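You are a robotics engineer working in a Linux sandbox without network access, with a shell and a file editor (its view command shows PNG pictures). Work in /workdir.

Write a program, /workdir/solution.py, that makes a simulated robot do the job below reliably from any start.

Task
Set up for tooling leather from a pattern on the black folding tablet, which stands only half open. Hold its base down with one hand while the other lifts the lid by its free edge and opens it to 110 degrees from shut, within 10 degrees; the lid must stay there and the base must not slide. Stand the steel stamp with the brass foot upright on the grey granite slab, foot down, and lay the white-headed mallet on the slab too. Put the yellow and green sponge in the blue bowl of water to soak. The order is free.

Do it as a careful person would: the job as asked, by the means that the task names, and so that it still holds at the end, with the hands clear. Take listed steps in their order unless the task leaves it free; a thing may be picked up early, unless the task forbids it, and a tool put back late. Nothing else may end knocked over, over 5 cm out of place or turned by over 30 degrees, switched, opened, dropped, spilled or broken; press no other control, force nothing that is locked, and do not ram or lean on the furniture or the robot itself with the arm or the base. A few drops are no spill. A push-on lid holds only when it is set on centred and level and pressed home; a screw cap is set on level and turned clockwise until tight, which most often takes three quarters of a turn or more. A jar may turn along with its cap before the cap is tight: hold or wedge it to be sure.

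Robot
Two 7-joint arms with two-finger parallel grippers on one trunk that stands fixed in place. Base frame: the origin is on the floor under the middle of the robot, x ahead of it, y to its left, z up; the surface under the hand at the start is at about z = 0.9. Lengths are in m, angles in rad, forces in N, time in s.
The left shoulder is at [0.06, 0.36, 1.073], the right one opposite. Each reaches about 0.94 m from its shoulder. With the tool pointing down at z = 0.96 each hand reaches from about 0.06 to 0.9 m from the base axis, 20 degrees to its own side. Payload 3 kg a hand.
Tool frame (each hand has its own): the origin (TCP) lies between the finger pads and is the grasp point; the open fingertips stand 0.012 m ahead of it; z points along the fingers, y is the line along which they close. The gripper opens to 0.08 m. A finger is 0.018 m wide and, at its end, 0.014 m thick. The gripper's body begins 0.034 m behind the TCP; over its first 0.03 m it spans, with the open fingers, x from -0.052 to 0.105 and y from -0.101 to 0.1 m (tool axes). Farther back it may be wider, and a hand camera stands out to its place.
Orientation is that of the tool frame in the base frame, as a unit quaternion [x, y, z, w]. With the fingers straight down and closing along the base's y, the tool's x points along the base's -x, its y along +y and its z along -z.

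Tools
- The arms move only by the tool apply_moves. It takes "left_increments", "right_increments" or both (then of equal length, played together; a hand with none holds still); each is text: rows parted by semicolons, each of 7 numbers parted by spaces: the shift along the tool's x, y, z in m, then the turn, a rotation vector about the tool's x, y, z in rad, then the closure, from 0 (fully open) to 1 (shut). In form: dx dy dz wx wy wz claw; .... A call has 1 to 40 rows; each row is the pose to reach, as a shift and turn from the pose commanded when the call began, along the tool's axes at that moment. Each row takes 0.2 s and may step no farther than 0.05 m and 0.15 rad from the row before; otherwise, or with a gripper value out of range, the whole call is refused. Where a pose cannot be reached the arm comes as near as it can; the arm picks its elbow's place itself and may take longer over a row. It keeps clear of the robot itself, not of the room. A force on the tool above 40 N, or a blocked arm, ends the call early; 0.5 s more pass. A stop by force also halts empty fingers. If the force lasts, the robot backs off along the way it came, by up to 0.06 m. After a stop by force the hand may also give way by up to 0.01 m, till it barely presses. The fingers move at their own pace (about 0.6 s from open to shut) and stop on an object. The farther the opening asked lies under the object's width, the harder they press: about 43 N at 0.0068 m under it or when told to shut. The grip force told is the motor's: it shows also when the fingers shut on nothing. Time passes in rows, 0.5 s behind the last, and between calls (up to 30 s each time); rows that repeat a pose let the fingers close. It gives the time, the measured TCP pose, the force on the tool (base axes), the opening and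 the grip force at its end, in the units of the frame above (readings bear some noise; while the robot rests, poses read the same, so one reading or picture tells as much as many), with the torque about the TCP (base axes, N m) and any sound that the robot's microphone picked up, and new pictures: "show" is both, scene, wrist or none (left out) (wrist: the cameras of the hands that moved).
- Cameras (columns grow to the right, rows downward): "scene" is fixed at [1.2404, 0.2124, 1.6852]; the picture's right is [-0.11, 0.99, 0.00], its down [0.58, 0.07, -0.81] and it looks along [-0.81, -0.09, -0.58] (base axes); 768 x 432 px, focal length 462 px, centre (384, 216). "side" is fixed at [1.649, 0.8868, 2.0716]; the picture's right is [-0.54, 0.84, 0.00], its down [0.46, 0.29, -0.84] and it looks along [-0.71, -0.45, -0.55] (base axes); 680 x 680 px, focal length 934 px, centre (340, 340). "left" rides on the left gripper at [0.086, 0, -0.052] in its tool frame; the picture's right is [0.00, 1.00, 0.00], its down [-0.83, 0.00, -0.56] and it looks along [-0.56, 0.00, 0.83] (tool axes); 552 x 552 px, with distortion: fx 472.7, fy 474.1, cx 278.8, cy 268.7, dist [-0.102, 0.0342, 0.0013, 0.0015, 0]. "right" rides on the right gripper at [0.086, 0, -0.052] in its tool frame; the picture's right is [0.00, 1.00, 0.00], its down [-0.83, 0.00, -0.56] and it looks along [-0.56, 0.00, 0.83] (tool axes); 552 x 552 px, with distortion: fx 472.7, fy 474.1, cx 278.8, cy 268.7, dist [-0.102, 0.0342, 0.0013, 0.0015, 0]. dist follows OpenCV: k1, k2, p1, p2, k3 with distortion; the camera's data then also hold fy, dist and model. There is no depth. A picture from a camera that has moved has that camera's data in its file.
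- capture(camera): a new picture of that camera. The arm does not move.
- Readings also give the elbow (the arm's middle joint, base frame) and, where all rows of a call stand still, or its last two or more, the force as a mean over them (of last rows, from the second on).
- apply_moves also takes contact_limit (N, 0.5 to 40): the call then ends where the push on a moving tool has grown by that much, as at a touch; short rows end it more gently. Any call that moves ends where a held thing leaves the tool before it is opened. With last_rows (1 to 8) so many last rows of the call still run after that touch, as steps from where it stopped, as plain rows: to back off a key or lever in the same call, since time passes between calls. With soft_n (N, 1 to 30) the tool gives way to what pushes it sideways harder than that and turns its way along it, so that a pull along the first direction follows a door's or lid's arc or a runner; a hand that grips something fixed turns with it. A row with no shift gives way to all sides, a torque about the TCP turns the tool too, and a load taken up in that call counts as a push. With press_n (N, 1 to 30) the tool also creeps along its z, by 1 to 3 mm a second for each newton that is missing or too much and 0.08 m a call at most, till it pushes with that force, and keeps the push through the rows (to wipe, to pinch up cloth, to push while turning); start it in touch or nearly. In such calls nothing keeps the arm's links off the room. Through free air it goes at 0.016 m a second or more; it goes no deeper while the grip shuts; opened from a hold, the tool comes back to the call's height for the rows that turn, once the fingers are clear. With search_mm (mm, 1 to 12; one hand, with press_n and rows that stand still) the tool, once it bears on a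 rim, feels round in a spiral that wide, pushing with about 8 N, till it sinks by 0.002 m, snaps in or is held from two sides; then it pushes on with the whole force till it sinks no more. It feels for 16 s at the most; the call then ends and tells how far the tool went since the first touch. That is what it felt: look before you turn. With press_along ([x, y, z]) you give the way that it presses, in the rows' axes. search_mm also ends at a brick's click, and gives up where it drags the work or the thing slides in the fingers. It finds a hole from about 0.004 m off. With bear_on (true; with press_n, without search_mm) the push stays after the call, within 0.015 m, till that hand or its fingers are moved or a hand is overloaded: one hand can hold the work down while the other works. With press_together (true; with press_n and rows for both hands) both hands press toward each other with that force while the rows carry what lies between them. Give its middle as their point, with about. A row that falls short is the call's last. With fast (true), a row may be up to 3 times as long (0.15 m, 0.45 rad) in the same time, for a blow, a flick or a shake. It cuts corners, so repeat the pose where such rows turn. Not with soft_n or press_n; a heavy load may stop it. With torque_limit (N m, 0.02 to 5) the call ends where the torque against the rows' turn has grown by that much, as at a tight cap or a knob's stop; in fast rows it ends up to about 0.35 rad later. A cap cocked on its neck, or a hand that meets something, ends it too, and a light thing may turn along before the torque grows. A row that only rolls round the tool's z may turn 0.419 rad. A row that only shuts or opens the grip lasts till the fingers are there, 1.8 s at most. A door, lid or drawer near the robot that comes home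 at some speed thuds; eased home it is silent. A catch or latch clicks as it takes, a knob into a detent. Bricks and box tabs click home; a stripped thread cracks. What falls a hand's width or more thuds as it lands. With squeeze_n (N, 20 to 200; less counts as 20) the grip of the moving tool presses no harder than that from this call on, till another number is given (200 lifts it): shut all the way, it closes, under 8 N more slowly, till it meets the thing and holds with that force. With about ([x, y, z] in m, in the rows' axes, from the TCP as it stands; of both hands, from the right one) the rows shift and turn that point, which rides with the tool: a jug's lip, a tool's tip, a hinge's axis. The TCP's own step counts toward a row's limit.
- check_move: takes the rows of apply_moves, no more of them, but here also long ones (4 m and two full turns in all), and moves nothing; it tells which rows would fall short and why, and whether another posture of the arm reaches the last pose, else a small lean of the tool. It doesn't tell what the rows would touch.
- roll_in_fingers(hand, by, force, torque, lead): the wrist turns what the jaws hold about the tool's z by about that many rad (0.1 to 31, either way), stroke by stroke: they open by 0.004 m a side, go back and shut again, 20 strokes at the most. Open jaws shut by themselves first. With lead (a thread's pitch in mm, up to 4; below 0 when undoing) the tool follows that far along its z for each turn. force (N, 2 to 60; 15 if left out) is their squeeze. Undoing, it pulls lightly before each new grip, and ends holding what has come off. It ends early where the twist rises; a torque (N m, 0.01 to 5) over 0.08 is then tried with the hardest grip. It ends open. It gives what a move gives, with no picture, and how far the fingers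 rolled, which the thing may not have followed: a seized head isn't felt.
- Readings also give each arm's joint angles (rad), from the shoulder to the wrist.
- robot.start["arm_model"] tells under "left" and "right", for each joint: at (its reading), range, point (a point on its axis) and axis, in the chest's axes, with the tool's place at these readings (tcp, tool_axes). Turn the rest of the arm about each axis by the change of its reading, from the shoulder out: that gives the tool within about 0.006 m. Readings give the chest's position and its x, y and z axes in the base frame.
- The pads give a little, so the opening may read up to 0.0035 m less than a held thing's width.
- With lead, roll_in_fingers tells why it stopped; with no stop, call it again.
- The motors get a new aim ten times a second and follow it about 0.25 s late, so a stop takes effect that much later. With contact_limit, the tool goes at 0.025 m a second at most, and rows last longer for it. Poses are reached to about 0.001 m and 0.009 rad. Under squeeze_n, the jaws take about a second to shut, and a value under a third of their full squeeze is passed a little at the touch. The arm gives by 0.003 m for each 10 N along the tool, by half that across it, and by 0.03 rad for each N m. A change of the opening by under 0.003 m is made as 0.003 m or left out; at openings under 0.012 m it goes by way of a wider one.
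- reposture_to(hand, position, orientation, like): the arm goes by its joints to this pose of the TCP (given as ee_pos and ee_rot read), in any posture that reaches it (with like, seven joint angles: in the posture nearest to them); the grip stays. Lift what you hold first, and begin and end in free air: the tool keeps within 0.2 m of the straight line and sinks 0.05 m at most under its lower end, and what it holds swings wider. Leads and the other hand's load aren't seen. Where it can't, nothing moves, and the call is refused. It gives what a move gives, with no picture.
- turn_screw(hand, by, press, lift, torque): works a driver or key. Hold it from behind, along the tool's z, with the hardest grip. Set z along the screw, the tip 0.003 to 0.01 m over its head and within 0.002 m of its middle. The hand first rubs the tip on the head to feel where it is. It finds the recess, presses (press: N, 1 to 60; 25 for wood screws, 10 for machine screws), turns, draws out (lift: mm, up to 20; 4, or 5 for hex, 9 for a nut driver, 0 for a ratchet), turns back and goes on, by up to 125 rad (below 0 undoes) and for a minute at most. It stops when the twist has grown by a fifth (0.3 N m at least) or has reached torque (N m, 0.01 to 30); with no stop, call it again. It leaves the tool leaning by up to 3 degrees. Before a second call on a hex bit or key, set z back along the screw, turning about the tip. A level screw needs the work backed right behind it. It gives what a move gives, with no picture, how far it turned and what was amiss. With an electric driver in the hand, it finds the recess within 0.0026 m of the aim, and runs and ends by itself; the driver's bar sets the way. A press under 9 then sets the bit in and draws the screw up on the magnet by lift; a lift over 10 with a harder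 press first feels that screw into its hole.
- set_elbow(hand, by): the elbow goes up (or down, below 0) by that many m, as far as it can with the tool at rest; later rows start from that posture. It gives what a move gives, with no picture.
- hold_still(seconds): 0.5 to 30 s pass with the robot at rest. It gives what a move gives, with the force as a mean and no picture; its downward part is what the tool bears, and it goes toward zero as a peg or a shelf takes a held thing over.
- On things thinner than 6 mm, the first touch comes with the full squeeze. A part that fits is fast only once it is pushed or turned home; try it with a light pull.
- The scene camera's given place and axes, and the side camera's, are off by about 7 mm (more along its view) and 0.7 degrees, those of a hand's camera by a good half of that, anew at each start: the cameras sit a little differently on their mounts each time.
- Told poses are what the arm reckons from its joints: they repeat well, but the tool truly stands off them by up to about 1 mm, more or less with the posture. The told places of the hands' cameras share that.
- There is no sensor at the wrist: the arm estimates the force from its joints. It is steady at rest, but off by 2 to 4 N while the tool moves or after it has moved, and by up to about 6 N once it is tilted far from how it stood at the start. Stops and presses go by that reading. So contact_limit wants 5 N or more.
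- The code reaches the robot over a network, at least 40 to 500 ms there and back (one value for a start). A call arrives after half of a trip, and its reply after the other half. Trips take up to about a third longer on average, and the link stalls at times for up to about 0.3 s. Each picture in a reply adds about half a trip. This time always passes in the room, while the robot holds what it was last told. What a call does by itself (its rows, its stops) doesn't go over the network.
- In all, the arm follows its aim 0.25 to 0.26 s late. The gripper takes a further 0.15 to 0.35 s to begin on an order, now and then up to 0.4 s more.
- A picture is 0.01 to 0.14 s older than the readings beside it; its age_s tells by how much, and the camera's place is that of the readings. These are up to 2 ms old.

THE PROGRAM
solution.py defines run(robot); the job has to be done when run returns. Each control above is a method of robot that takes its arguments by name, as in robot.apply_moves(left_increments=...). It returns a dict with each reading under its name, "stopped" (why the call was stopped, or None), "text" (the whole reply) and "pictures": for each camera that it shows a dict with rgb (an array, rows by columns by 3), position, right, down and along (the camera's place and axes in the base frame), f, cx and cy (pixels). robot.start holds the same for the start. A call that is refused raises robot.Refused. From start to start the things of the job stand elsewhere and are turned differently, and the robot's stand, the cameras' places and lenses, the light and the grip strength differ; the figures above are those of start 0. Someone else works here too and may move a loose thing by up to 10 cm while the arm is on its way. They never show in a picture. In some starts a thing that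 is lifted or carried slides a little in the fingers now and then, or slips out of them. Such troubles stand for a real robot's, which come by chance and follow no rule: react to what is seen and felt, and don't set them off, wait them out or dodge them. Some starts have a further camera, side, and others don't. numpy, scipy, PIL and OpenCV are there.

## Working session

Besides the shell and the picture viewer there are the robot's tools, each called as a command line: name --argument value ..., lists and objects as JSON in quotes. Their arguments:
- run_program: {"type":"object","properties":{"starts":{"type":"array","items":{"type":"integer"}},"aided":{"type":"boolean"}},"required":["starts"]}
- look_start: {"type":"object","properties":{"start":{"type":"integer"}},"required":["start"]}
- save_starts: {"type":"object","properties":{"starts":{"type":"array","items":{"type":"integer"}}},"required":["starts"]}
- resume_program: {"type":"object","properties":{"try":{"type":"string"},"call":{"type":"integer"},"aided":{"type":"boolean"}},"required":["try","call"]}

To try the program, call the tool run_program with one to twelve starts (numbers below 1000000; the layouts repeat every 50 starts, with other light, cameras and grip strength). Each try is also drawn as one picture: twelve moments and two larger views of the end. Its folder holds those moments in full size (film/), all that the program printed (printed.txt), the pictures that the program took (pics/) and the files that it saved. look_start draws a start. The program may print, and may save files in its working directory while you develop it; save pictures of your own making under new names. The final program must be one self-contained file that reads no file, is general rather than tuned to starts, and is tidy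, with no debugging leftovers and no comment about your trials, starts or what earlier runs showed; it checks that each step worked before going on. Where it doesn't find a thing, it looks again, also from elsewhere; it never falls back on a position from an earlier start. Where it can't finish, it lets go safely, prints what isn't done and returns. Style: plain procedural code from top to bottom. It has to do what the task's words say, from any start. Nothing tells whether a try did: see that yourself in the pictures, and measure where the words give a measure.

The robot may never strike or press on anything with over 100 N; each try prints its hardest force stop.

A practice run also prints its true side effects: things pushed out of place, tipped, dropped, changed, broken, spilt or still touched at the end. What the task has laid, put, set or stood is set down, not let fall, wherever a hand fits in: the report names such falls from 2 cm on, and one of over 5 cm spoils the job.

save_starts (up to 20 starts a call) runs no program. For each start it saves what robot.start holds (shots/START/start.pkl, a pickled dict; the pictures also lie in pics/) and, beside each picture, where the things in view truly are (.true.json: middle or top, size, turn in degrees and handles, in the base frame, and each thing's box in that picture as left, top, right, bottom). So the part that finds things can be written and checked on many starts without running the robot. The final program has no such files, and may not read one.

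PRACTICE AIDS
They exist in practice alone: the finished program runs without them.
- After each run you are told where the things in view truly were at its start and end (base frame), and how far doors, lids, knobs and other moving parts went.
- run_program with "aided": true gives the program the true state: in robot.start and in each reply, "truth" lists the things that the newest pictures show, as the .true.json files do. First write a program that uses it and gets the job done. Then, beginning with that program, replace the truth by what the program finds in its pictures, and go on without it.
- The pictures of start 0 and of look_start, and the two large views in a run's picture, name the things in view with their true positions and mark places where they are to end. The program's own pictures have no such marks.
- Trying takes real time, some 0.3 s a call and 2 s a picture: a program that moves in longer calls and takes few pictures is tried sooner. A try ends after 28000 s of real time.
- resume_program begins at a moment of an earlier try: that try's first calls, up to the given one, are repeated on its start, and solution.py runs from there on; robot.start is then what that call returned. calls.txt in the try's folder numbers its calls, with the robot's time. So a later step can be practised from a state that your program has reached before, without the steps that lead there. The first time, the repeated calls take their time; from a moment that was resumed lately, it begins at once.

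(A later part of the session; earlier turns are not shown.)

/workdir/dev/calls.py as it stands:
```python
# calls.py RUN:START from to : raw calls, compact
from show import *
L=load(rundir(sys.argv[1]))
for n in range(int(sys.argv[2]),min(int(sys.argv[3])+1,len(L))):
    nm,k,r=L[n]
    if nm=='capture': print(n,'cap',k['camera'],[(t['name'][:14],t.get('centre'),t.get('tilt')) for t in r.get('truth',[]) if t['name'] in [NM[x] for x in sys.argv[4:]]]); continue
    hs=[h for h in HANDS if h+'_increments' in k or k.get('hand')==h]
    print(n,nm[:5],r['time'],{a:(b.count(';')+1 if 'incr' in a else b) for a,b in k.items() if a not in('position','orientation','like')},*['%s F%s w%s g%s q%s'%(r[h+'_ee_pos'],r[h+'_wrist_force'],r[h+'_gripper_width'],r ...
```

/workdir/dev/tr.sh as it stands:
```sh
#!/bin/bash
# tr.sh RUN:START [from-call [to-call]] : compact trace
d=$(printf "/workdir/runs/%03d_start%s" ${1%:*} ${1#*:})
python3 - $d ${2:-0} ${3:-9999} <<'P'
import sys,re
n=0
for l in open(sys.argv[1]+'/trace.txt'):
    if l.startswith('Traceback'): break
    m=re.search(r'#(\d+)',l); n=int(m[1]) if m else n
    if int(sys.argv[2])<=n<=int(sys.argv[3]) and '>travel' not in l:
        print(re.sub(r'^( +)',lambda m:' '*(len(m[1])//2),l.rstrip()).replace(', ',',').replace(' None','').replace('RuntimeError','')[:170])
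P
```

run_program --starts '[12,13,16,18,19,20,21,22]' --aided true

```text
start 12: the program ran to its end; ended at 420 s after 189 calls; force stops 0; side effects: none; picture: runs/015_start12/film.png
truly, at the start (base frame, m): keyboard tablet middle [0.45, -0.05, 0.913], turned -90.0 degrees; tablet lid middle [0.409, -0.05, 1.02], turned to 59.8 degrees (shut 0.0, open 126.0); rosette stamp middle [0.446, 0.207, 0.949], turned -165.0 degrees; granite tooling slab top [0.705, 0.325, 0.94], turned -90.0 degrees; tooling mallet middle [0.684, -0.16, 0.919], turned 68.0 degrees; casing sponge middle [0.506, -0.518, 0.916]; casing bowl middle [0.436, 0.325, 0.929], turned 8.0 degrees; granite tooling slab middle [0.705, 0.325, 0.92], turned -90.0 degrees; function key middle [0.51, -0.155, 0.913], slid to -0.0 (shut 0.0, open 0.002); control key middle [0.51, -0.138, 0.913], slid to -0.0 (shut 0.0, open 0.002); shift key middle [0.492, -0.147, 0.913], slid to -0.0 (shut 0.0, open 0.002); caps key middle [0.474, -0.151, 0.913], slid to -0.0 (shut 0.0, open 0.002); alt key middle [0.51, -0.121, 0.913], slid to -0.0 (shut 0.0, open 0.002); z key middle [0.492, -0.121, 0.913], slid to -0.0 (shut 0.0, open 0.002); tab key middle [0.456, -0.154, 0.913], slid to -0.0 (shut 0.0, open 0.002); a key middle [0.474, -0.129, 0.913], slid to -0.0 (shut 0.0, open 0.002)
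truly, at the end (base frame, m): keyboard tablet middle [0.451, -0.05, 0.913], turned -90.0 degrees; tablet lid middle [0.312, -0.05, 1.029], turned to 110.3 degrees (shut 0.0, open 126.0); rosette stamp middle [0.639, 0.226, 0.989], turned -143.0 degrees; granite tooling slab top [0.705, 0.325, 0.94], turned -90.0 degrees; tooling mallet middle [0.764, 0.323, 0.959], turned 100.0 degrees; casing sponge middle [0.436, 0.325, 0.943]; casing bowl middle [0.436, 0.325, 0.929], turned 8.0 degrees
truly, parts that move: tablet lid turns from 0 (shut) to 126 (open) degrees: 59.8 at the start, 59.7 to 110.3 on the way, 110.3 at the end; function key slides from 0 (shut) to 2 (open) mm: -0 at the start, -0 to -0 on the way, -0 at the end; control key slides from 0 (shut) to 2 (open) mm: -0 at the start, -0 to -0 on the way, -0 at the end; shift key slides from 0 (shut) to 2 (open) mm: -0 at the start, -0 to -0 on the way, -0 at the end; caps key slides from 0 (shut) to 2 (open) mm: -0 at the start, -0 to -0 on the way, -0 at the end; alt key slides from 0 (shut) to 2 (open) mm: -0 at the start, -0 to -0 on the way, -0 at the end; z key slides from 0 (shut) to 2 (open) mm: -0 at the start, -0 to -0 on the way, -0 at the end; tab key slides from 0 (shut) to 2 (open) mm: -0 at the start, -0 to -0 on the way, -0 at the end

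start 13: the program ran to its end; ended at 627 s after 271 calls; force stops 0; side effects: none; picture: runs/015_start13/film.png
truly, at the start (base frame, m): keyboard tablet middle [0.375, -0.02, 0.913], turned -88.0 degrees; tablet lid middle [0.334, -0.021, 1.02], turned to 59.8 degrees (shut 0.0, open 126.0); rosette stamp middle [0.443, 0.198, 0.949], turned -63.0 degrees; granite tooling slab top [0.655, 0.275, 0.94], turned -90.0 degrees; tooling mallet middle [0.574, -0.272, 0.919], turned 3.0 degrees; casing sponge middle [0.383, -0.432, 0.916]; casing bowl middle [0.427, 0.37, 0.929], turned -144.0 degrees; forward arrow key middle [0.432, 0.086, 0.913], slid to -0.0 (shut 0.0, open 0.002); slash key middle [0.414, 0.084, 0.913], slid to -0.0 (shut 0.0, open 0.002)
truly, at the end (base frame, m): keyboard tablet middle [0.376, -0.02, 0.913], turned -88.0 degrees; tablet lid middle [0.237, -0.024, 1.028], turned to 110.5 degrees (shut 0.0, open 126.0); rosette stamp middle [0.718, 0.274, 0.989], turned -58.0 degrees; granite tooling slab top [0.655, 0.275, 0.94], turned -90.0 degrees; tooling mallet middle [0.594, 0.277, 0.959], turned -80.0 degrees; casing sponge middle [0.426, 0.37, 0.942]; casing bowl middle [0.427, 0.37, 0.929], turned -144.0 degrees; crystal stopper middle [0.782, -0.572, 1.107], turned -47.0 degrees
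truly, parts that move: tablet lid turns from 0 (shut) to 126 (open) degrees: 59.8 at the start, 59.7 to 110.5 on the way, 110.5 at the end; forward arrow key slides from 0 (shut) to 2 (open) mm: -0 at the start, -0 to -0 on the way, -0 at the end; slash key slides from 0 (shut) to 2 (open) mm: -0 at the start, -0 to -0 on the way, -0 at the end; function key slides from 0 (shut) to 2 (open) mm: -0 at the start, -0 to -0 on the way, -0 at the end; control key slides from 0 (shut) to 2 (open) mm: -0 at the start, -0 to -0 on the way, -0 at the end; alt key slides from 0 (shut) to 2 (open) mm: -0 at the start, -0 to -0 on the way, -0 at the end; command key slides from 0 (shut) to 2 (open) mm: -0 at the start, -0 to -0 on the way, -0 at the end; shift key slides from 0 (shut) to 2 (open) mm: -0 at the start, -0 to -0 on the way, -0 at the end
the right hand did not arrive: stopped in row 4 (right hand): the held thing left the tool; the commanded pose is now the measured one
the tablet is no longer where it was
the tablet is no longer where it was

start 16: the program ran to its end; ended at 447 s after 226 calls; force stops 0; side effects: none; picture: runs/015_start16/film.png
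truly, at the start (base frame, m): keyboard tablet middle [0.368, 0.02, 0.913], turned 3.0 degrees; tablet lid middle [0.37, -0.021, 1.02], turned to 59.8 degrees (shut 0.0, open 126.0); rosette stamp middle [0.475, 0.357, 0.949], turned 107.0 degrees; granite tooling slab top [0.655, 0.275, 0.94], turned -90.0 degrees; tooling mallet middle [0.643, -0.152, 0.919], turned -122.0 degrees; casing sponge middle [0.343, -0.441, 0.916]; casing bowl middle [0.453, 0.539, 0.929], turned 57.0 degrees; escape key middle [0.474, -0.004, 0.913], slid to -0.0 (shut 0.0, open 0.002); dim key middle [0.457, -0.005, 0.913], slid to -0.0 (shut 0.0, open 0.002); one key middle [0.474, 0.012, 0.913], slid to -0.0 (shut 0.0, open 0.002); bright key middle [0.439, -0.006, 0.913], slid to -0.0 (shut 0.0, open 0.002); two key middle [0.456, 0.011, 0.913], slid to -0.0 (shut 0.0, open 0.002); tab key middle [0.471, 0.03, 0.913], slid to -0.0 (shut 0.0, open 0.002); three key middle [0.439, 0.011, 0.913], slid to -0.0 (shut 0.0, open 0.002); find key middle [0.422, -0.007, 0.913], slid to -0.0 (shut 0.0, open 0.002); q key middle [0.452, 0.029, 0.913], slid to -0.0 (shut 0.0, open 0.002)
truly, at the end (base frame, m): keyboard tablet middle [0.368, 0.019, 0.913], turned 2.0 degrees; tablet lid middle [0.374, -0.119, 1.029], turned to 110.0 degrees (shut 0.0, open 126.0); rosette stamp middle [0.587, 0.269, 0.989], turned 101.0 degrees; granite tooling slab top [0.655, 0.275, 0.94], turned -90.0 degrees; tooling mallet middle [0.713, 0.277, 0.959], turned -100.0 degrees; casing sponge middle [0.453, 0.539, 0.943]; casing bowl middle [0.453, 0.539, 0.929], turned 57.0 degrees; crystal stopper middle [0.782, -0.572, 1.107], turned -47.0 degrees
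truly, parts that move: tablet lid turns from 0 (shut) to 126 (open) degrees: 59.8 at the start, 59.7 to 110 on the way, 110 at the end; escape key slides from 0 (shut) to 2 (open) mm: -0 at the start, -0 to -0 on the way, -0 at the end; dim key slides from 0 (shut) to 2 (open) mm: -0 at the start, -0 to -0 on the way, -0 at the end; one key slides from 0 (shut) to 2 (open) mm: -0 at the start, -0 to -0 on the way, -0 at the end; bright key slides from 0 (shut) to 2 (open) mm: -0 at the start, -0 to -0 on the way, -0 at the end; two key slides from 0 (shut) to 2 (open) mm: -0 at the start, -0 to -0 on the way, -0 at the end; tab key slides from 0 (shut) to 2 (open) mm: -0 at the start, -0 to -0 on the way, -0 at the end; three key slides from 0 (shut) to 2 (open) mm: -0 at the start, -0 to -0 on the way, -0 at the end

start 18: the program ran to its end; ended at 530 s after 223 calls; force stops 0; side effects: none; picture: runs/015_start18/film.png
truly, at the start (base frame, m): keyboard tablet middle [0.35, -0.1, 0.913], turned -90.0 degrees; tablet lid middle [0.309, -0.1, 1.02], turned to 59.8 degrees (shut 0.0, open 126.0); rosette stamp middle [0.269, 0.205, 0.949], turned -91.0 degrees; granite tooling slab top [0.605, 0.275, 0.94], turned -90.0 degrees; tooling mallet middle [0.669, -0.204, 0.919], turned -90.0 degrees; casing sponge middle [0.335, -0.34, 0.916]; casing bowl middle [0.351, 0.467, 0.929], turned -19.0 degrees; glass cleaner trigger middle [0.874, 0.305, 1.08], turned to -0.0 degrees (shut 0.0, open 20.0); lid middle [0.925, 0.195, 1.139], turned -80.0 degrees; granite tooling slab middle [0.605, 0.275, 0.92], turned -90.0 degrees; function key middle [0.41, -0.205, 0.913], slid to -0.0 (shut 0.0, open 0.002); control key middle [0.41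, -0.188, 0.913], slid to -0.0 (shut 0.0, open 0.002); alt key middle [0.41, -0.171, 0.913], slid to -0.0 (shut 0.0, open 0.002); shift key middle [0.392, -0.197, 0.913], slid to -0.0 (shut 0.0, open 0.002); command key middle [0.41, -0.152, 0.913], slid to -0.0 (shut 0.0, open 0.002); glass cleaner middle [0.905, 0.305, 1.012], turned 0.0 degrees
truly, at the end (base frame, m): keyboard tablet middle [0.35, -0.101, 0.913], turned -90.0 degrees; tablet lid middle [0.211, -0.102, 1.029], turned to 110.4 degrees (shut 0.0, open 126.0); rosette stamp middle [0.671, 0.323, 0.989], turned -75.0 degrees; granite tooling slab top [0.605, 0.275, 0.94], turned -90.0 degrees; tooling mallet middle [0.545, 0.277, 0.959], turned -80.0 degrees; casing sponge middle [0.351, 0.467, 0.943]; casing bowl middle [0.351, 0.467, 0.929], turned -19.0 degrees; crystal stopper middle [0.732, -0.572, 1.107], turned -47.0 degrees
truly, parts that move: tablet lid turns from 0 (shut) to 126 (open) degrees: 59.8 at the start, 59.7 to 110.4 on the way, 110.4 at the end; glass cleaner trigger turns from 0 (shut) to 20 (open) degrees: -0 at the start, -0 to -0 on the way, -0 at the end; function key slides from 0 (shut) to 2 (open) mm: -0 at the start, -0 to -0 on the way, -0 at the end; control key slides from 0 (shut) to 2 (open) mm: -0 at the start, -0 to -0 on the way, -0 at the end; alt key slides from 0 (shut) to 2 (open) mm: -0 at the start, -0 to -0 on the way, -0 at the end; shift key slides from 0 (shut) to 2 (open) mm: -0 at the start, -0 to -0 on the way, -0 at the end; command key slides from 0 (shut) to 2 (open) mm: -0 at the start, -0 to -0 on the way, -0 at the end; space key slides from 0 (shut) to 2 (open) mm: -0 at the start, -0 to -0 on the way, -0 at the end

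start 19: the program ran to its end; ended at 870 s after 441 calls; force stops 0; side effects: none; picture: runs/015_start19/film.png
truly, at the start (base frame, m): keyboard tablet middle [0.394, -0.106, 0.913], turned 95.0 degrees; tablet lid middle [0.435, -0.102, 1.02], turned to 59.8 degrees (shut 0.0, open 126.0); rosette stamp middle [0.392, 0.136, 0.949], turned -62.0 degrees; granite tooling slab top [0.655, 0.325, 0.94], turned -90.0 degrees; tooling mallet middle [0.642, -0.15, 0.919], turned 113.0 degrees; casing sponge middle [0.485, -0.403, 0.916]; casing bowl middle [0.397, 0.479, 0.929], turned -96.0 degrees; minus key middle [0.413, -0.171, 0.913], slid to -0.0 (shut 0.0, open 0.002); zero key middle [0.411, -0.154, 0.913], slid to -0.0 (shut 0.0, open 0.002); equals key middle [0.414, -0.189, 0.913], slid to -0.0 (shut 0.0, open 0.002); nine key middle [0.41, -0.137, 0.913], slid to -0.0 (shut 0.0, open 0.002); delete key middle [0.416, -0.207, 0.913], slid to -0.0 (shut 0.0, open 0.002); o key middle [0.393, -0.159, 0.913], slid to -0.0 (shut 0.0, open 0.002); eight key middle [0.408, -0.12, 0.913], slid to -0.0 (shut 0.0, open 0.002); p key middle [0.395, -0.177, 0.913], slid to -0.0 (shut 0.0, open 0.002); i key middle [0.392, -0.142, 0.913], slid to -0.0 (shut 0.0, open 0.002)
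truly, at the end (base frame, m): keyboard tablet middle [0.395, -0.106, 0.913], turned 96.0 degrees; tablet lid middle [0.532, -0.093, 1.029], turned to 110.1 degrees (shut 0.0, open 126.0); rosette stamp middle [0.59, 0.275, 0.989], turned -18.0 degrees; granite tooling slab top [0.655, 0.325, 0.94], turned -90.0 degrees; tooling mallet middle [0.713, 0.321, 0.959], turned 100.0 degrees; casing sponge middle [0.641, -0.03, 0.916]; casing bowl middle [0.397, 0.479, 0.929], turned -96.0 degrees; crystal stopper middle [0.782, -0.522, 1.107], turned -47.0 degrees
truly, parts that move: tablet lid turns from 0 (shut) to 126 (open) degrees: 59.8 at the start, 59.7 to 110.1 on the way, 110.1 at the end; minus key slides from 0 (shut) to 2 (open) mm: -0 at the start, -0 to -0 on the way, -0 at the end; zero key slides from 0 (shut) to 2 (open) mm: -0 at the start, -0 to -0 on the way, -0 at the end; equals key slides from 0 (shut) to 2 (open) mm: -0 at the start, -0 to -0 on the way, -0 at the end; nine key slides from 0 (shut) to 2 (open) mm: -0 at the start, -0 to -0 on the way, -0 at the end; delete key slides from 0 (shut) to 2 (open) mm: -0 at the start, -0 to -0 on the way, -0 at the end; o key slides from 0 (shut) to 2 (open) mm: -0 at the start, -0 to -0 on the way, -0 at the end; eight key slides from 0 (shut) to 2 (open) mm: -0 at the start, -0 to -0 on the way, -0 at the end
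the left hand did not arrive: stopped in row 4 (left hand): the held thing left the tool; the commanded pose is now the measured one
the left hand did not arrive: stopped in row 3 (left hand): the held thing left the tool; the commanded pose is now the measured one
the left hand did not arrive: stopped in row 4 (left hand): the held thing left the tool; the commanded pose is now the measured one
the sponge is not to be seen
the sponge is not to be seen
the sponge is not to be seen
Not done: the sponge is not in the bowl

start 20: the program ran to its end; ended at 359 s after 188 calls; force stops 0; side effects: none; picture: runs/015_start20/film.png
truly, at the start (base frame, m): keyboard tablet middle [0.4, -0.05, 0.913], turned -90.0 degrees; tablet lid middle [0.359, -0.05, 1.02], turned to 59.8 degrees (shut 0.0, open 126.0); rosette stamp middle [0.416, 0.275, 0.949], turned 152.0 degrees; granite tooling slab top [0.655, 0.325, 0.94], turned -90.0 degrees; tooling mallet middle [0.648, -0.088, 0.919], turned 52.0 degrees; casing sponge middle [0.457, -0.33, 0.916]; casing bowl middle [0.445, 0.578, 0.929], turned 114.0 degrees; command key middle [0.46, -0.102, 0.913], slid to -0.0 (shut 0.0, open 0.002); c key middle [0.442, -0.086, 0.913], slid to -0.0 (shut 0.0, open 0.002); alt key middle [0.46, -0.121, 0.913], slid to -0.0 (shut 0.0, open 0.002); x key middle [0.442, -0.104, 0.913], slid to -0.0 (shut 0.0, open 0.002); v key middle [0.442, -0.069, 0.913], slid to -0.0 (shut 0.0, open 0.002); space key middle [0.46, -0.049, 0.913], slid to -0.0 (shut 0.0, open 0.002); z key middle [0.442, -0.121, 0.913], slid to -0.0 (shut 0.0, open 0.002); b key middle [0.442, -0.052, 0.913], slid to -0.0 (shut 0.0, open 0.002); control key middle [0.46, -0.138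, 0.913], slid to -0.0 (shut 0.0, open 0.002)
truly, at the end (base frame, m): keyboard tablet middle [0.4, -0.05, 0.913], turned -90.0 degrees; tablet lid middle [0.262, -0.05, 1.029], turned to 110.4 degrees (shut 0.0, open 126.0); rosette stamp middle [0.587, 0.274, 0.989], turned 174.0 degrees; granite tooling slab top [0.655, 0.325, 0.94], turned -90.0 degrees; tooling mallet middle [0.711, 0.321, 0.959], turned 100.0 degrees; casing sponge middle [0.444, 0.578, 0.943]; casing bowl middle [0.445, 0.578, 0.929], turned 114.0 degrees; crystal stopper middle [0.782, -0.522, 1.107], turned -47.0 degrees
truly, parts that move: tablet lid turns from 0 (shut) to 126 (open) degrees: 59.8 at the start, 59.7 to 110.4 on the way, 110.4 at the end; command key slides from 0 (shut) to 2 (open) mm: -0 at the start, -0 to -0 on the way, -0 at the end; c key slides from 0 (shut) to 2 (open) mm: -0 at the start, -0 to -0 on the way, -0 at the end; alt key slides from 0 (shut) to 2 (open) mm: -0 at the start, -0 to -0 on the way, -0 at the end; x key slides from 0 (shut) to 2 (open) mm: -0 at the start, -0 to -0 on the way, -0 at the end; v key slides from 0 (shut) to 2 (open) mm: -0 at the start, -0 to -0 on the way, -0 at the end; space key slides from 0 (shut) to 2 (open) mm: -0 at the start, -0 to -0 on the way, -0 at the end; z key slides from 0 (shut) to 2 (open) mm: -0 at the start, -0 to -0 on the way, -0 at the end

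start 21: the program ran to its end; ended at 464 s after 228 calls; force stops 0; side effects: none; picture: runs/015_start21/film.png
truly, at the start (base frame, m): keyboard tablet middle [0.378, -0.18, 0.913], turned 5.0 degrees; tablet lid middle [0.382, -0.221, 1.02], turned to 59.8 degrees (shut 0.0, open 126.0); rosette stamp middle [0.42, 0.106, 0.949], turned -113.0 degrees; granite tooling slab top [0.605, 0.225, 0.94], turned -90.0 degrees; tooling mallet middle [0.653, -0.227, 0.919], turned 87.0 degrees; casing sponge middle [0.299, -0.58, 0.916]; casing bowl middle [0.399, 0.425, 0.929], turned -157.0 degrees; crystal stopper middle [0.732, -0.622, 1.107], turned -47.0 degrees
truly, at the end (base frame, m): keyboard tablet middle [0.378, -0.181, 0.913], turned 5.0 degrees; tablet lid middle [0.389, -0.319, 1.029], turned to 110.2 degrees (shut 0.0, open 126.0); rosette stamp middle [0.538, 0.224, 0.989], turned -93.0 degrees; granite tooling slab top [0.605, 0.225, 0.94], turned -90.0 degrees; tooling mallet middle [0.663, 0.22, 0.959], turned 100.0 degrees; casing sponge middle [0.399, 0.424, 0.942]; casing bowl middle [0.399, 0.425, 0.929], turned -157.0 degrees; crystal stopper middle [0.732, -0.622, 1.107], turned -47.0 degrees
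truly, parts that move: tablet lid turns from 0 (shut) to 126 (open) degrees: 59.8 at the start, 59.6 to 110.2 on the way, 110.2 at the end; function key slides from 0 (shut) to 2 (open) mm: -0 at the start, -0 to -0 on the way, -0 at the end; caps key slides from 0 (shut) to 2 (open) mm: -0 at the start, -0 to -0 on the way, -0 at the end; shift key slides from 0 (shut) to 2 (open) mm: -0 at the start, -0 to -0 on the way, -0 at the end; tab key slides from 0 (shut) to 2 (open) mm: -0 at the start, -0 to -0 on the way, -0 at the end; control key slides from 0 (shut) to 2 (open) mm: -0 at the start, -0 to -0 on the way, -0 at the end; one key slides from 0 (shut) to 2 (open) mm: -0 at the start, -0 to -0 on the way, -0 at the end; a key slides from 0 (shut) to 2 (open) mm: -0 at the start, -0 to -0 on the way, -0 at the end

start 22: the program ran to its end; ended at 522 s after 250 calls; force stops 0; side effects: none; picture: runs/015_start22/film.png
truly, at the start (base frame, m): keyboard tablet middle [0.322, -0.089, 0.913], turned -1.0 degrees; tablet lid middle [0.321, -0.13, 1.02], turned to 59.8 degrees (shut 0.0, open 126.0); rosette stamp middle [0.37, 0.119, 0.949], turned -113.0 degrees; granite tooling slab top [0.605, 0.275, 0.94], turned -90.0 degrees; tooling mallet middle [0.616, -0.2, 0.919], turned 0.0 degrees; casing sponge middle [0.39, -0.459, 0.916]; casing bowl middle [0.298, 0.416, 0.929], turned -68.0 degrees; crystal stopper middle [0.732, -0.572, 1.107], turned -47.0 degrees; stoneware mug middle [0.822, -0.16, 0.955], turned -90.0 degrees; one key middle [0.427, -0.104, 0.913], slid to -0.0 (shut 0.0, open 0.002); dim key middle [0.409, -0.12, 0.913], slid to -0.0 (shut 0.0, open 0.002); tab key middle [0.426, -0.086, 0.913],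 slid to -0.0 (shut 0.0, open 0.002); granite tooling slab middle [0.605, 0.275, 0.92], turned -90.0 degrees; leather coaster middle [0.63, -0.467, 0.911], turned -90.0 degrees; two key middle [0.41, -0.104, 0.913], slid to -0.0 (shut 0.0, open 0.002); felt buffing block middle [0.575, 0.065, 0.916], turned -15.0 degrees
truly, at the end (base frame, m): keyboard tablet middle [0.322, -0.09, 0.913], turned -1.0 degrees; tablet lid middle [0.319, -0.228, 1.029], turned to 110.2 degrees (shut 0.0, open 126.0); rosette stamp middle [0.535, 0.172, 0.989], turned -111.0 degrees; granite tooling slab top [0.605, 0.275, 0.94], turned -90.0 degrees; tooling mallet middle [0.663, 0.278, 0.959], turned -98.0 degrees; casing sponge middle [0.298, 0.416, 0.941]; casing bowl middle [0.298, 0.416, 0.929], turned -68.0 degrees; crystal stopper middle [0.732, -0.572, 1.107], turned -47.0 degrees
truly, parts that move: tablet lid turns from 0 (shut) to 126 (open) degrees: 59.8 at the start, 59.7 to 110.2 on the way, 110.2 at the end; one key slides from 0 (shut) to 2 (open) mm: -0 at the start, -0 to -0 on the way, -0 at the end; dim key slides from 0 (shut) to 2 (open) mm: -0 at the start, -0 to -0 on the way, -0 at the end; tab key slides from 0 (shut) to 2 (open) mm: -0 at the start, -0 to -0 on the way, -0 at the end; two key slides from 0 (shut) to 2 (open) mm: -0 at the start, -0 to -0 on the way, -0 at the end; caps key slides from 0 (shut) to 2 (open) mm: -0 at the start, -0 to -0 on the way, -0 at the end; q key slides from 0 (shut) to 2 (open) mm: -0 at the start, -0 to -0 on the way, -0 at the end; shift key slides from 0 (shut) to 2 (open) mm: -0 at the start, -0 to -0 on the way, -0 at the end
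the left hand did not arrive: stopped in row 7 (left hand): the force on the tool changed by as much as was asked; the commanded pose now lies on the row's line, as far along as the tool got
the stamp slipped from the fingers
```

```bash
cd /workdir/dev; cat > ev.sh <<'E'
#!/bin/bash
# ev.sh RUN:START [from to]: only the outline of a trace
/workdir/dev/tr.sh $@ | grep -v "<follow\|seen_in\|set_opening\|>look_in\|get_clear\|>pick\|close_on\|>let_go\|<carry" | cut -c1-135
E
chmod +x ev.sh; ./ev.sh 15:19 95 300 | head -90
```

```text
 <refine #96 <stamp 0.71 P[0.5898,0.2746,0.94][0.0,0.0,33.7]>
<choose_transfer #98 [3.3138,right,P[0.0,0.0,0.013][0.0,-180.0,-0.0],True]  cpu 3.1
>transfer #98 t=205.6  sponge [right,P[0.0,0.0,0.013][0.0,-180.0,-0.0],True]
  <refine #102 <sponge 0.97 P[0.4851,-0.4032,0.916][0.0,0.0,89.9]>
  <refine #105 <sponge 0.90 P[0.4852,-0.4036,0.916][0.0,0.0,89.9]>
   <refine #110 <sponge 0.68 P[0.4861,-0.4039,0.9176][1.9,-2.2,90.1]>
   <refine #113 <sponge 0.65 P[0.4859,-0.4038,0.9394][2.4,-2.7,90.1]>
 >carry #113 t=232.5  [A(100,4,4),A(100,)]
   <refine #117 <sponge 0.61 P[0.64,-0.0306,0.9866][2.1,-2.2,90.1]>
 >set_down #117 t=244.2  P[0.64,-0.03,0.916][0.0,0.0,90.0]
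  <feel_down #119 False r [0.6405,-0.0303,0.9293] F[0.3,-0.3,3.0] w0.0452 g5.4
 <refine #128 <sponge 0.94 P[0.6407,-0.0301,0.916][0.0,0.0,89.7]>
<choose_transfer #130 [0.9093,left,P[0.0,0.0,0.013][180.0,0.0,0.0],False]
>transfer #130 t=271.6  sponge [left,P[0.0,0.0,0.013][180.0,0.0,0.0],False]
  <refine #134 <sponge 0.96 P[0.6393,-0.03,0.916][0.0,0.0,89.6]>
  <refine #137 <sponge 0.88 P[0.6395,-0.0302,0.916][0.0,0.0,89.6]>
   <refine #142 <sponge 0.68 P[0.6398,-0.0296,0.9178][-1.9,1.7,89.7]>
 !follow ('the left hand did not arrive: stopped in row 4 (left hand): the held thing left the tool; the commanded pose is now the meas
!transfer ('the left hand did not arrive: stopped in row 4 (left hand): the held thing left the tool; the commanded pose is now the mea
 >put_aside #143 t=295.7
  >carry #143 t=295.7  [A(200,4,4),A(200,)]
  >set_down #144 t=297.8  P[0.64,-0.03,0.916][0.0,0.0,90.0]
   <feel_down #146 False l [0.6402,-0.0303,0.9272] F[-0.5,-0.7,5.8] w0.0457 g5.5
>find_again #155 t=321.6  sponge right
 <sponge_soaks #165 False
 <search #165 <sponge 1.00 P[0.6407,-0.0309,0.916][0.0,0.0,90.5]>
 <refine #165 <sponge 1.00 P[0.6403,-0.0313,0.9169][0.9,-0.1,90.6]>
<choose_transfer #167 [0.9100,left,P[0.0,-0.0,0.013][180.0,0.0,0.0],False]
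>transfer #167 t=347.2  sponge [left,P[0.0,-0.0,0.013][180.0,0.0,0.0],False]
  <refine #171 <sponge 0.96 P[0.6398,-0.0314,0.916][0.0,0.0,90.5]>
  <refine #174 <sponge 0.88 P[0.6399,-0.0312,0.916][0.0,0.0,90.4]>
   <refine #179 <sponge 0.69 P[0.6401,-0.0307,0.9178][-1.7,1.8,90.3]>
 !follow ('the left hand did not arrive: stopped in row 3 (left hand): the held thing left the tool; the commanded pose is now the meas
!transfer ('the left hand did not arrive: stopped in row 3 (left hand): the held thing left the tool; the commanded pose is now the mea
 >put_aside #180 t=369.9
  >carry #180 t=369.9  [A(200,4,4),A(200,)]
  >set_down #181 t=372.1  P[0.64,-0.03,0.916][0.0,0.0,90.0]
   <feel_down #183 False l [0.6405,-0.0301,0.9273] F[-0.4,-0.2,4.9] w0.0452 g5.8
>find_again #192 t=397.8  sponge right
 <sponge_soaks #202 False
 <search #202 <sponge 1.00 P[0.641,-0.0291,0.916][0.0,0.0,89.9]>
 <refine #202 <sponge 1.00 P[0.6407,-0.0293,0.9167][1.0,-0.5,90.3]>
<choose_transfer #204 [0.9121,left,P[0.0,0.0,0.013][180.0,0.0,0.0],False]
>transfer #204 t=424.0  sponge [left,P[0.0,0.0,0.013][180.0,0.0,0.0],False]
  <refine #208 <sponge 0.97 P[0.64,-0.0292,0.916][0.0,0.0,90.0]>
  <refine #211 <sponge 0.88 P[0.6399,-0.0295,0.916][0.0,0.0,89.9]>
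   <refine #216 <sponge 0.69 P[0.6393,-0.029,0.9178][-1.9,1.9,89.7]>
 !follow ('the left hand did not arrive: stopped in row 4 (left hand): the held thing left the tool; the commanded pose is now the meas
!transfer ('the left hand did not arrive: stopped in row 4 (left hand): the held thing left the tool; the commanded pose is now the mea
 >put_aside #217 t=447.9
  >carry #217 t=447.9  [A(200,4,4),A(200,)]
  >set_down #218 t=450.2  P[0.64,-0.03,0.916][0.0,0.0,90.0]
   <feel_down #220 False l [0.6406,-0.0301,0.927] F[-0.8,-1.3,4.7] w0.0457 g5.3
>find_again #229 t=475.7  sponge right
 <sponge_soaks #239 False
 <search #239 <sponge 1.00 P[0.6409,-0.0302,0.916][0.0,0.0,90.0]>
 <refine #239 <sponge 1.00 P[0.6406,-0.0305,0.9169][0.9,-0.5,90.3]>
<plan_opening #241 [0.9402,right,P[0.222,0.04,0.0][-69.3,-69.3,69.3],P[0.0841,-0.1059,0.0264][-82.7,-143.3,-5.6]]
>open_lid #241 t=501.7  [right,P[0.222,0.04,0.0][-69.3,-69.3,69.3],P[0.0841,-0.1059,0.0264][-82.7,-143.3,-5.6]]
 <refine #249 <tablet 0.93 P[0.3936,-0.1075,0.9][-0.0,-0.0,-174.5] L60.2>
 >hold_base #249 t=527.8  left P[0.0841,-0.1059,0.0264][-82.7,-143.3,-5.6]
  <feel_down #251 True l [0.2995,-0.0101,0.9256] F[-1.5,0.4,2.0] w0.0 g0.1
 >swing_lid #252 t=535.4  right P[0.222,0.04,0.0][-69.3,-69.3,69.3]
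 <refine #265 <tablet 0.81 P[0.3944,-0.109,0.9][-0.0,-0.0,-174.4] L109.9>
<choose_transfer #269 [inf,left,None,False]
>inspect #269 t=577.6
 <refine #299 <tablet 0.95 P[0.3934,-0.1059,0.9][-0.0,-0.0,-174.5] L110.2>
 <refine #299 <slab 0.80 P[0.6538,0.325,0.9][0.0,0.0,89.9]>
 <refine #299 <bowl 0.97 P[0.3974,0.4791,0.9][0.0,0.0,8.8]>
 <refine #299 <sponge 0.46 P[0.6407,-0.0294,0.916][0.0,0.0,90.2]>
 <refine #299 <mallet 0.99 P[0.6943,0.4271,0.965][2.1,2.5,-80.0]>
 <refine #299 <stamp 0.81 P[0.5895,0.2745,0.94][0.0,0.0,26.9]>
```

```bash
cd /workdir/dev; python calls.py 15:19 137 147 sponge | cut -c1-250;  python calls.py 15:19 106 115 sponge | cut -c1-200; python calls.py 15:19 175 181 sponge | cut -c1-200; ./ev.sh 15:13 | grep -B6 -A3 '!follow' | head -20
```

```text
137 cap left [('casing sponge', [0.64, -0.029, 0.916], None)]
138 apply 287.5 {'left_increments': 7, 'contact_limit': 10} [0.6397, -0.0296, 0.9291] F[-0.2, -1.7, 1.3] w0.08 g0.1 q[0.68, 0.61, -0.11, 1.57, 0.07, 0.97, -1.02] 
139 apply 290.9 {'left_increments': 3, 'squeeze_n': 20} [0.6399, -0.0295, 0.9296] F[-0.1, -1.4, 2.9] w0.0452 g5.3 q[0.68, 0.61, -0.11, 1.57, 0.07, 0.97, -1.02] 
140 hold_ 292.2 {'seconds': 0.6} 
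141 hold_ 293.4 {'seconds': 0.5} 
142 cap left [('casing sponge', [0.64, -0.029, 0.917], None)]
143 apply 295.7 {'left_increments': 4} [0.6399, -0.0293, 0.9545] F[-2.1, 0.1, 0.1] w0.0457 g4.4 q[0.68, 0.58, -0.11, 1.55, 0.06, 1.03, -1.02] stopped in row 4 (left hand): the held thing left the tool; the comman
144 apply 297.8 {'left_increments': 4} [0.6401, -0.03, 0.9653] F[-1.3, -2.3, 0.5] w0.0457 g4.8 q[0.68, 0.56, -0.11, 1.54, 0.06, 1.03, -1.02] 
145 apply 299.1 {'left_increments': 3} [0.6398, -0.0306, 0.9481] F[-1.2, -1.9, 1.7] w0.0457 g4.4 q[0.68, 0.58, -0.1, 1.55, 0.07, 1.01, -1.01] 
146 apply 302.3 {'left_increments': 12, 'contact_limit': 6} [0.6402, -0.0303, 0.9272] F[-0.5, -0.7, 5.8] w0.0457 g5.5 q[0.67, 0.61, -0.1, 1.57, 0.07, 0.96, -1.01] 
147 apply 304.0 {'left_increments': 3} [0.6398, -0.0304, 0.9252] F[0.3, -0.8, 2.2] w0.0737 g0.0 q[0.67, 0.61, -0.1, 1.57, 0.07, 0.96, -1.01] 
106 apply 223.4 {'right_increments': 7, 'contact_limit': 10} [0.4856, -0.4035, 0.9286] F[-1.0, -0.1, 0.9] w0.08 g0.1 q[0.56, -0.14, -0.67, 2.62, -0.15, 0.64, -1.57] 
107 apply 226.7 {'right_increments': 3, 'squeeze_n': 20} [0.4858, -0.4036, 0.9294] F[-0.8, 0.0, 2.3] w0.0452 g5.1 q[0.55, -0.15, -0.67, 2.62, -0.15, 0.64, -1.57] 
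108 hold_ 228.0 {'seconds': 0.6} 
109 hold_ 229.2 {'seconds': 0.5} 
110 cap right [('casing sponge', [0.486, -0.403, 0.917], None)]
111 apply 231.2 {'right_increments': 4} [0.4855, -0.4032, 0.9537] F[0.1, -0.3, -0.4] w0.0452 g4.6 q[0.53, -0.22, -0.65, 2.6, -0.2, 0.72, -1.53] 
112 hold_ 232.5 {'seconds': 0.5} 
113 cap right [('casing sponge', [0.486, -0.403, 0.939], None)]
114 apply 239.3 {'right_increments': 15} [0.6109, -0.2467, 1.002] F[-2.2, -1.6, 0.2] w0.0452 g4.4 q[0.7, 0.14, -0.5, 2.1, 0.07, 0.92, -1.42] 
115 apply 243.0 {'right_increments': 15} [0.6399, -0.0305, 1.0012] F[0.0, -1.5, 1.2] w0.0452 g5.0 q[0.83, 0.45, -0.37, 1.66, 0.17, 1.06, -1.16] 
175 apply 362.3 {'left_increments': 7, 'contact_limit': 10} [0.64, -0.0316, 0.9287] F[0.8, 0.0, 1.6] w0.0798 g0.0 q[0.68, 0.62, -0.1, 1.56, 0.07, 0.98, -1.01] 
176 apply 365.8 {'left_increments': 3, 'squeeze_n': 20} [0.6402, -0.0317, 0.929] F[-0.1, 0.0, 3.0] w0.0452 g5.1 q[0.68, 0.61, -0.1, 1.56, 0.07, 0.98, -1.01] 
177 hold_ 367.1 {'seconds': 0.6} 
178 hold_ 368.4 {'seconds': 0.5} 
179 cap left [('casing sponge', [0.64, -0.03, 0.916], None)]
180 apply 369.9 {'left_increments': 4} [0.6406, -0.0308, 0.9481] F[-0.9, 0.0, -0.5] w0.045 g4.7 q[0.67, 0.59, -0.1, 1.54, 0.06, 1.01, -1.01] stopped in row 3 (left hand): the held thing left the tool;
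181 apply 372.1 {'left_increments': 4} [0.6399, -0.0303, 0.9641] F[-0.2, -1.2, 1.7] w0.045 g4.6 q[0.67, 0.56, -0.1, 1.54, 0.06, 1.03, -1.01] 
 <refine #97 <stamp 0.64 P[0.718,0.2747,0.94][0.0,0.0,2.2]>
<choose_transfer #99 [1.9930,right,P[0.0,0.0,0.013][179.6,0.0,-12.6],False]  cpu 5.0
>transfer #99 t=216.0  sponge [right,P[0.0,0.0,0.013][179.6,0.0,-12.6],False]
  <refine #103 <sponge 0.92 P[0.3829,-0.4321,0.916][0.0,0.0,5.7]>
  <refine #106 <sponge 0.81 P[0.3829,-0.4321,0.916][0.0,0.0,5.7]>
   <refine #111 <sponge 0.89 P[0.386,-0.432,0.918][0.4,-5.9,5.8]>
 !follow ('the right hand did not arrive: stopped in row 4 (right hand): the held thing left the tool; the commanded pose is now the me
!transfer ('the right hand did not arrive: stopped in row 4 (right hand): the held thing left the tool; the commanded pose is now the m
 >put_aside #112 t=246.8
  >carry #112 t=246.8  [A(200,4,4),A(200,)]
```

```bash
cd /workdir/dev; ./ev.sh 15:13 | grep -A22 'plan_opening' | head -30; echo; ./ev.sh 15:22 | grep -B8 -A28 '!follow' | head -50
```

```text
<plan_opening #170 [1.7928,left,P[0.222,0.08,0.0][-69.3,-69.3,69.3],P[0.0899,-0.1029,0.0295][-156.1,0.0,29.6]]
>open_lid #170 t=388.6  [left,P[0.222,0.08,0.0][-69.3,-69.3,69.3],P[0.0899,-0.1029,0.0295][-156.1,0.0,29.6]]
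 <refine #177 <tablet 0.64 P[0.3703,-0.0195,0.9][0.0,0.0,2.2] L58.7>
!open_lid ('the tablet is no longer where it was')
>find_again #180 t=423.9  tablet right
 <search #190 <tablet 0.79 P[0.3749,-0.0211,0.9][0.0,0.0,1.7] L59.7>
 <refine #190 <tablet 0.47 P[0.3724,-0.0212,0.9][0.0,0.0,1.4] L33.9>
 <refine #190 <tablet 0.46 P[0.3733,-0.0211,0.9][0.0,0.0,1.5] L34.5>
 <refine #190 <tablet 0.54 P[0.3734,-0.021,0.9][0.0,0.0,1.5] L51.5>
 <refine #190 <tablet 0.72 P[0.3736,-0.0209,0.9][0.0,0.0,1.4] L57.0>
 <refine #190 <tablet 0.73 P[0.3742,-0.0208,0.9][0.0,0.0,1.7] L58.3>
 <refine #190 <tablet 0.78 P[0.375,-0.0209,0.9][0.0,0.0,1.8] L59.3>
 <refine #190 <tablet 0.79 P[0.375,-0.0211,0.9][0.0,0.0,1.7] L59.7>
 <refine #190 <tablet 0.79 P[0.375,-0.0211,0.9][0.0,0.0,1.7] L59.7>
 <refine #190 <tablet 0.45 P[0.3731,-0.0214,0.9][0.0,0.0,1.5] L70.4>
 <refine #190 <tablet 0.45 P[0.3729,-0.0213,0.9][0.0,0.0,1.4] L72.4>
 <refine #190 <tablet 0.44 P[0.3729,-0.0213,0.9][0.0,0.0,1.3] L73.6>
 <refine #190 <tablet 0.39 P[0.3729,-0.0213,0.9][0.0,0.0,1.3] L78.2>
 <refine #190 <tablet 0.42 P[0.3729,-0.0213,0.9][0.0,0.0,1.0] L96.4>
 <refine #190 <tablet 0.42 P[0.3729,-0.0213,0.9][0.0,0.0,1.1] L96.5>
 <refine #190 <tablet 0.34 P[0.3729,-0.0213,0.9][0.0,0.0,1.7] L100.0>
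 <refine #190 <tablet 0.37 P[0.3733,-0.0213,0.9][0.0,0.0,1.6] L104.7>
 <refine #190 <tablet 0.33 P[0.3748,-0.0212,0.9][0.0,0.0,1.5] L109.1>
--
<plan_opening #191 [1.8000,left,P[0.222,0.08,0.0][-69.3,-69.3,69.3],P[0.0899,-0.1029,0.0295][-156.1,0.0,29.6]]
>open_lid #191 t=449.9  [left,P[0.222,0.08,0.0][-69.3,-69.3,69.3],P[0.0899,-0.1029,0.0295][-156.1,0.0,29.6]]
 <refine #198 <tablet 0.62 P[0.3703,-0.0196,0.9][0.0,0.0,2.1] L58.7>
!open_lid ('the tablet is no longer where it was')
>find_again #201 t=484.2  tablet right
 <search #211 <tablet 0.77 P[0.3748,-0.0211,0.9][0.0,0.0,1.7] L59.7>

 <search #30 <bowl 1.01 P[0.2978,0.4163,0.9][0.0,0.0,-8.0]>
 <search #30 <sponge 1.00 P[0.3904,-0.4592,0.916][0.0,0.0,133.7]>
 <search #30 <mallet 0.94 P[0.7249,-0.2007,0.925][-4.8,0.0,179.9]>  cpu 2.2
 <search #30 <stamp 0.98 P[0.3697,0.1179,0.9][0.0,0.0,-1.7]>
<choose_transfer #34 [4.8617,left,P[0.0579,0.0,0.002][-159.9,-0.7,-4.2],False]  cpu 6.3
>transfer #34 t=62.5  mallet [left,P[0.0579,0.0,0.002][-159.9,-0.7,-4.2],False]
  <refine #38 <mallet 0.88 P[0.7252,-0.2,0.925][4.8,0.0,-179.9]>
  <refine #41 <mallet 0.54 P[0.727,-0.2005,0.925][-4.8,0.0,179.6]>
  !follow ("the left hand did not arrive: stopped in row 7 (left hand): the force on the tool changed by as much as was asked; the comm
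 !pick ("the left hand did not arrive: stopped in row 7 (left hand): the force on the tool changed by as much as was asked; the command
!transfer ("the left hand did not arrive: stopped in row 7 (left hand): the force on the tool changed by as much as was asked; the comm
>find_again #45 t=95.0  mallet right
 <search #55 <mallet 0.98 P[0.7244,-0.2009,0.925][4.8,0.0,-179.9]>  cpu 2.8
 <refine #55 <mallet 0.98 P[0.7234,-0.2012,0.9283][-6.2,-0.0,179.8]>
<choose_transfer #57 [4.8099,left,P[0.0579,0.0,0.002][-159.9,-0.7,-4.2],False]  cpu 7.2
>transfer #57 t=119.7  mallet [left,P[0.0579,0.0,0.002][-159.9,-0.7,-4.2],False]
  <refine #61 <mallet 0.87 P[0.7252,-0.2,0.925][4.8,0.0,-179.9]>
  <refine #64 <mallet 0.64 P[0.726,-0.2001,0.925][-4.8,0.0,179.8]>
   <refine #69 <mallet 0.33 P[0.7238,-0.2043,0.9194][-1.4,0.1,178.7]>
   <refine #72 <mallet 0.34 P[0.7237,-0.2054,0.941][1.6,0.1,178.2]>
 >carry #72 t=149.3  [A(46,4,4),A(46,)]
   <refine #76 <mallet 0.35 P[0.6405,0.1726,0.989][0.1,-0.2,78.8]>
 >set_down #76 t=169.9  P[0.6443,0.1707,0.965][-2.1,2.5,80.0]
  <feel_down #78 True l [0.6562,0.2272,0.9641] F[-0.9,-0.7,-0.5] w0.0234 g29.4
 <refine #87 <mallet 0.58 P[0.6486,0.1701,0.965][-2.2,2.5,81.8]>
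<choose_transfer #89 [1.1015,left,P[0.0,-0.0,0.073][157.2,-87.6,0.0],False]  cpu 2.6
>transfer #89 t=194.2  stamp [left,P[0.0,-0.0,0.073][157.2,-87.6,0.0],False]
  <refine #93 <stamp 0.75 P[0.3701,0.1173,0.9][0.0,0.0,0.9]>
  <refine #96 <stamp 0.54 P[0.3699,0.117,0.9][0.0,0.0,0.7]>
   <refine #101 <stamp 0.49 P[0.3708,0.1145,0.9044][-1.3,-0.7,0.9]>
   <refine #104 <stamp 0.50 P[0.3711,0.1141,0.9308][-1.9,-1.1,0.9]>
 >carry #104 t=222.5  [A(96,4,4),A(96,)]
  !follow ('the left hand did not arrive: stopped in row 13 (left hand): the held thing left the tool; the commanded pose is now the me
 !carry ('the stamp slipped from the fingers')
!transfer ('the stamp slipped from the fingers')
>find_again #108 t=239.6  stamp left
 <search #118 <stamp 0.90 P[0.4069,0.2617,0.9][0.0,0.0,8.2]>
 <refine #118 <stamp 0.99 P[0.4088,0.2606,0.8967][-0.3,-1.6,6.1]>
<choose_transfer #119 [1.2049,right,P[-0.0,0.0,0.073][119.7,-133.1,-2.0],False]
>transfer #119 t=261.4  stamp [right,P[-0.0,0.0,0.073][119.7,-133.1,-2.0],False]
  <refine #123 <stamp 0.75 P[0.4085,0.263,0.8967][-0.4,-1.6,-0.9]>
  <refine #126 <stamp 0.63 P[0.4089,0.2635,0.8967][-0.7,-1.5,-23.3]>
   <refine #131 <stamp 0.49 P[0.4056,0.259,0.9038][-2.4,-1.2,-23.4]>
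   <refine #134 <stamp 0.49 P[0.4046,0.2584,0.9305][-1.9,-1.3,-23.4]>
 >carry #134 t=288.2  [A(96,4,4),A(96,)]
   <refine #137 <stamp 0.49 P[0.5365,0.1716,0.9796][-0.9,0.1,-29.7]>
 >set_down #137 t=295.1  P[0.5393,0.1736,0.94][0.0,0.0,-30.0]
  <feel_down #139 True r [0.5391,0.1739,1.0101] F[-2.0,-0.1,-1.2] w0.0147 g20.8
 <refine #148 <stamp 0.63 P[0.5362,0.1718,0.94][0.0,0.0,-27.4]>
<choose_transfer #151 [2.7901,right,P[-0.0,-0.0,0.013][0.0,-172.0,-0.0],False]  cpu 5.1
```

```bash
cd /workdir/dev; python show.py -c 15:13 175 177 15:22 41 69; python calls.py 15:22 41 44 mallet | cut -c1-250;  python calls.py 15:22 64 72 mallet | cut -c1-200
```

```text
41 cap left [('tooling mallet', [0.616, -0.2, 0.919], 3)]
42 apply 84.2 {'left_increments': 7, 'contact_limit': 10} [0.6691, -0.1993, 0.9252] F[-2.5, 0.9, 4.1] w0.05 g0.0 q[0.59, 1.0, 0.2, 0.98, 0.13, 0.95, 0.61] stopped in row 7 (left hand): the force on the tool changed by as much
43 apply 86.2 {'left_increments': 7} [0.6689, -0.1792, 0.9818] F[-1.4, -1.1, 0.4] w0.05 g0.1 q[0.55, 0.87, 0.2, 1.07, 0.14, 1.0, 0.6] 
44 apply 90.8 {'left_increments': 15} [0.5311, 0.1228, 1.1925] F[-2.1, -0.6, 3.0] w0.05 g0.0 q[0.28, -0.17, 0.11, 1.97, 0.22, 1.26, 0.32] 
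64 cap left [('tooling mallet', [0.616, -0.2, 0.919], 3)]
65 apply 142.6 {'left_increments': 7, 'contact_limit': 10} [0.6677, -0.1998, 0.9252] F[-0.5, -0.6, 4.0] w0.05 g0.0 q[0.57, 1.0, 0.22, 1.0, 0.11, 0.94, 0.61] 
66 apply 144.2 {'left_increments': 3, 'squeeze_n': 200} [0.6675, -0.2005, 0.9237] F[-1.1, -1.3, 2.4] w0.0234 g28.8 q[0.57, 1.0, 0.22, 0.99, 0.11, 0.95, 0.62] 
67 hold_ 145.4 {'seconds': 0.6} 
68 hold_ 146.5 {'seconds': 0.5} 
69 cap left [('tooling mallet', [0.616, -0.201, 0.919], 3)]
70 apply 148.2 {'left_increments': 4} [0.6677, -0.2006, 0.9485] F[-0.4, -0.4, -3.5] w0.0234 g28.8 q[0.58, 0.98, 0.22, 0.97, 0.11, 0.99, 0.63] 
71 hold_ 149.3 {'seconds': 0.5} 
72 cap left [('tooling mallet', [0.616, -0.202, 0.944], 3)]
```

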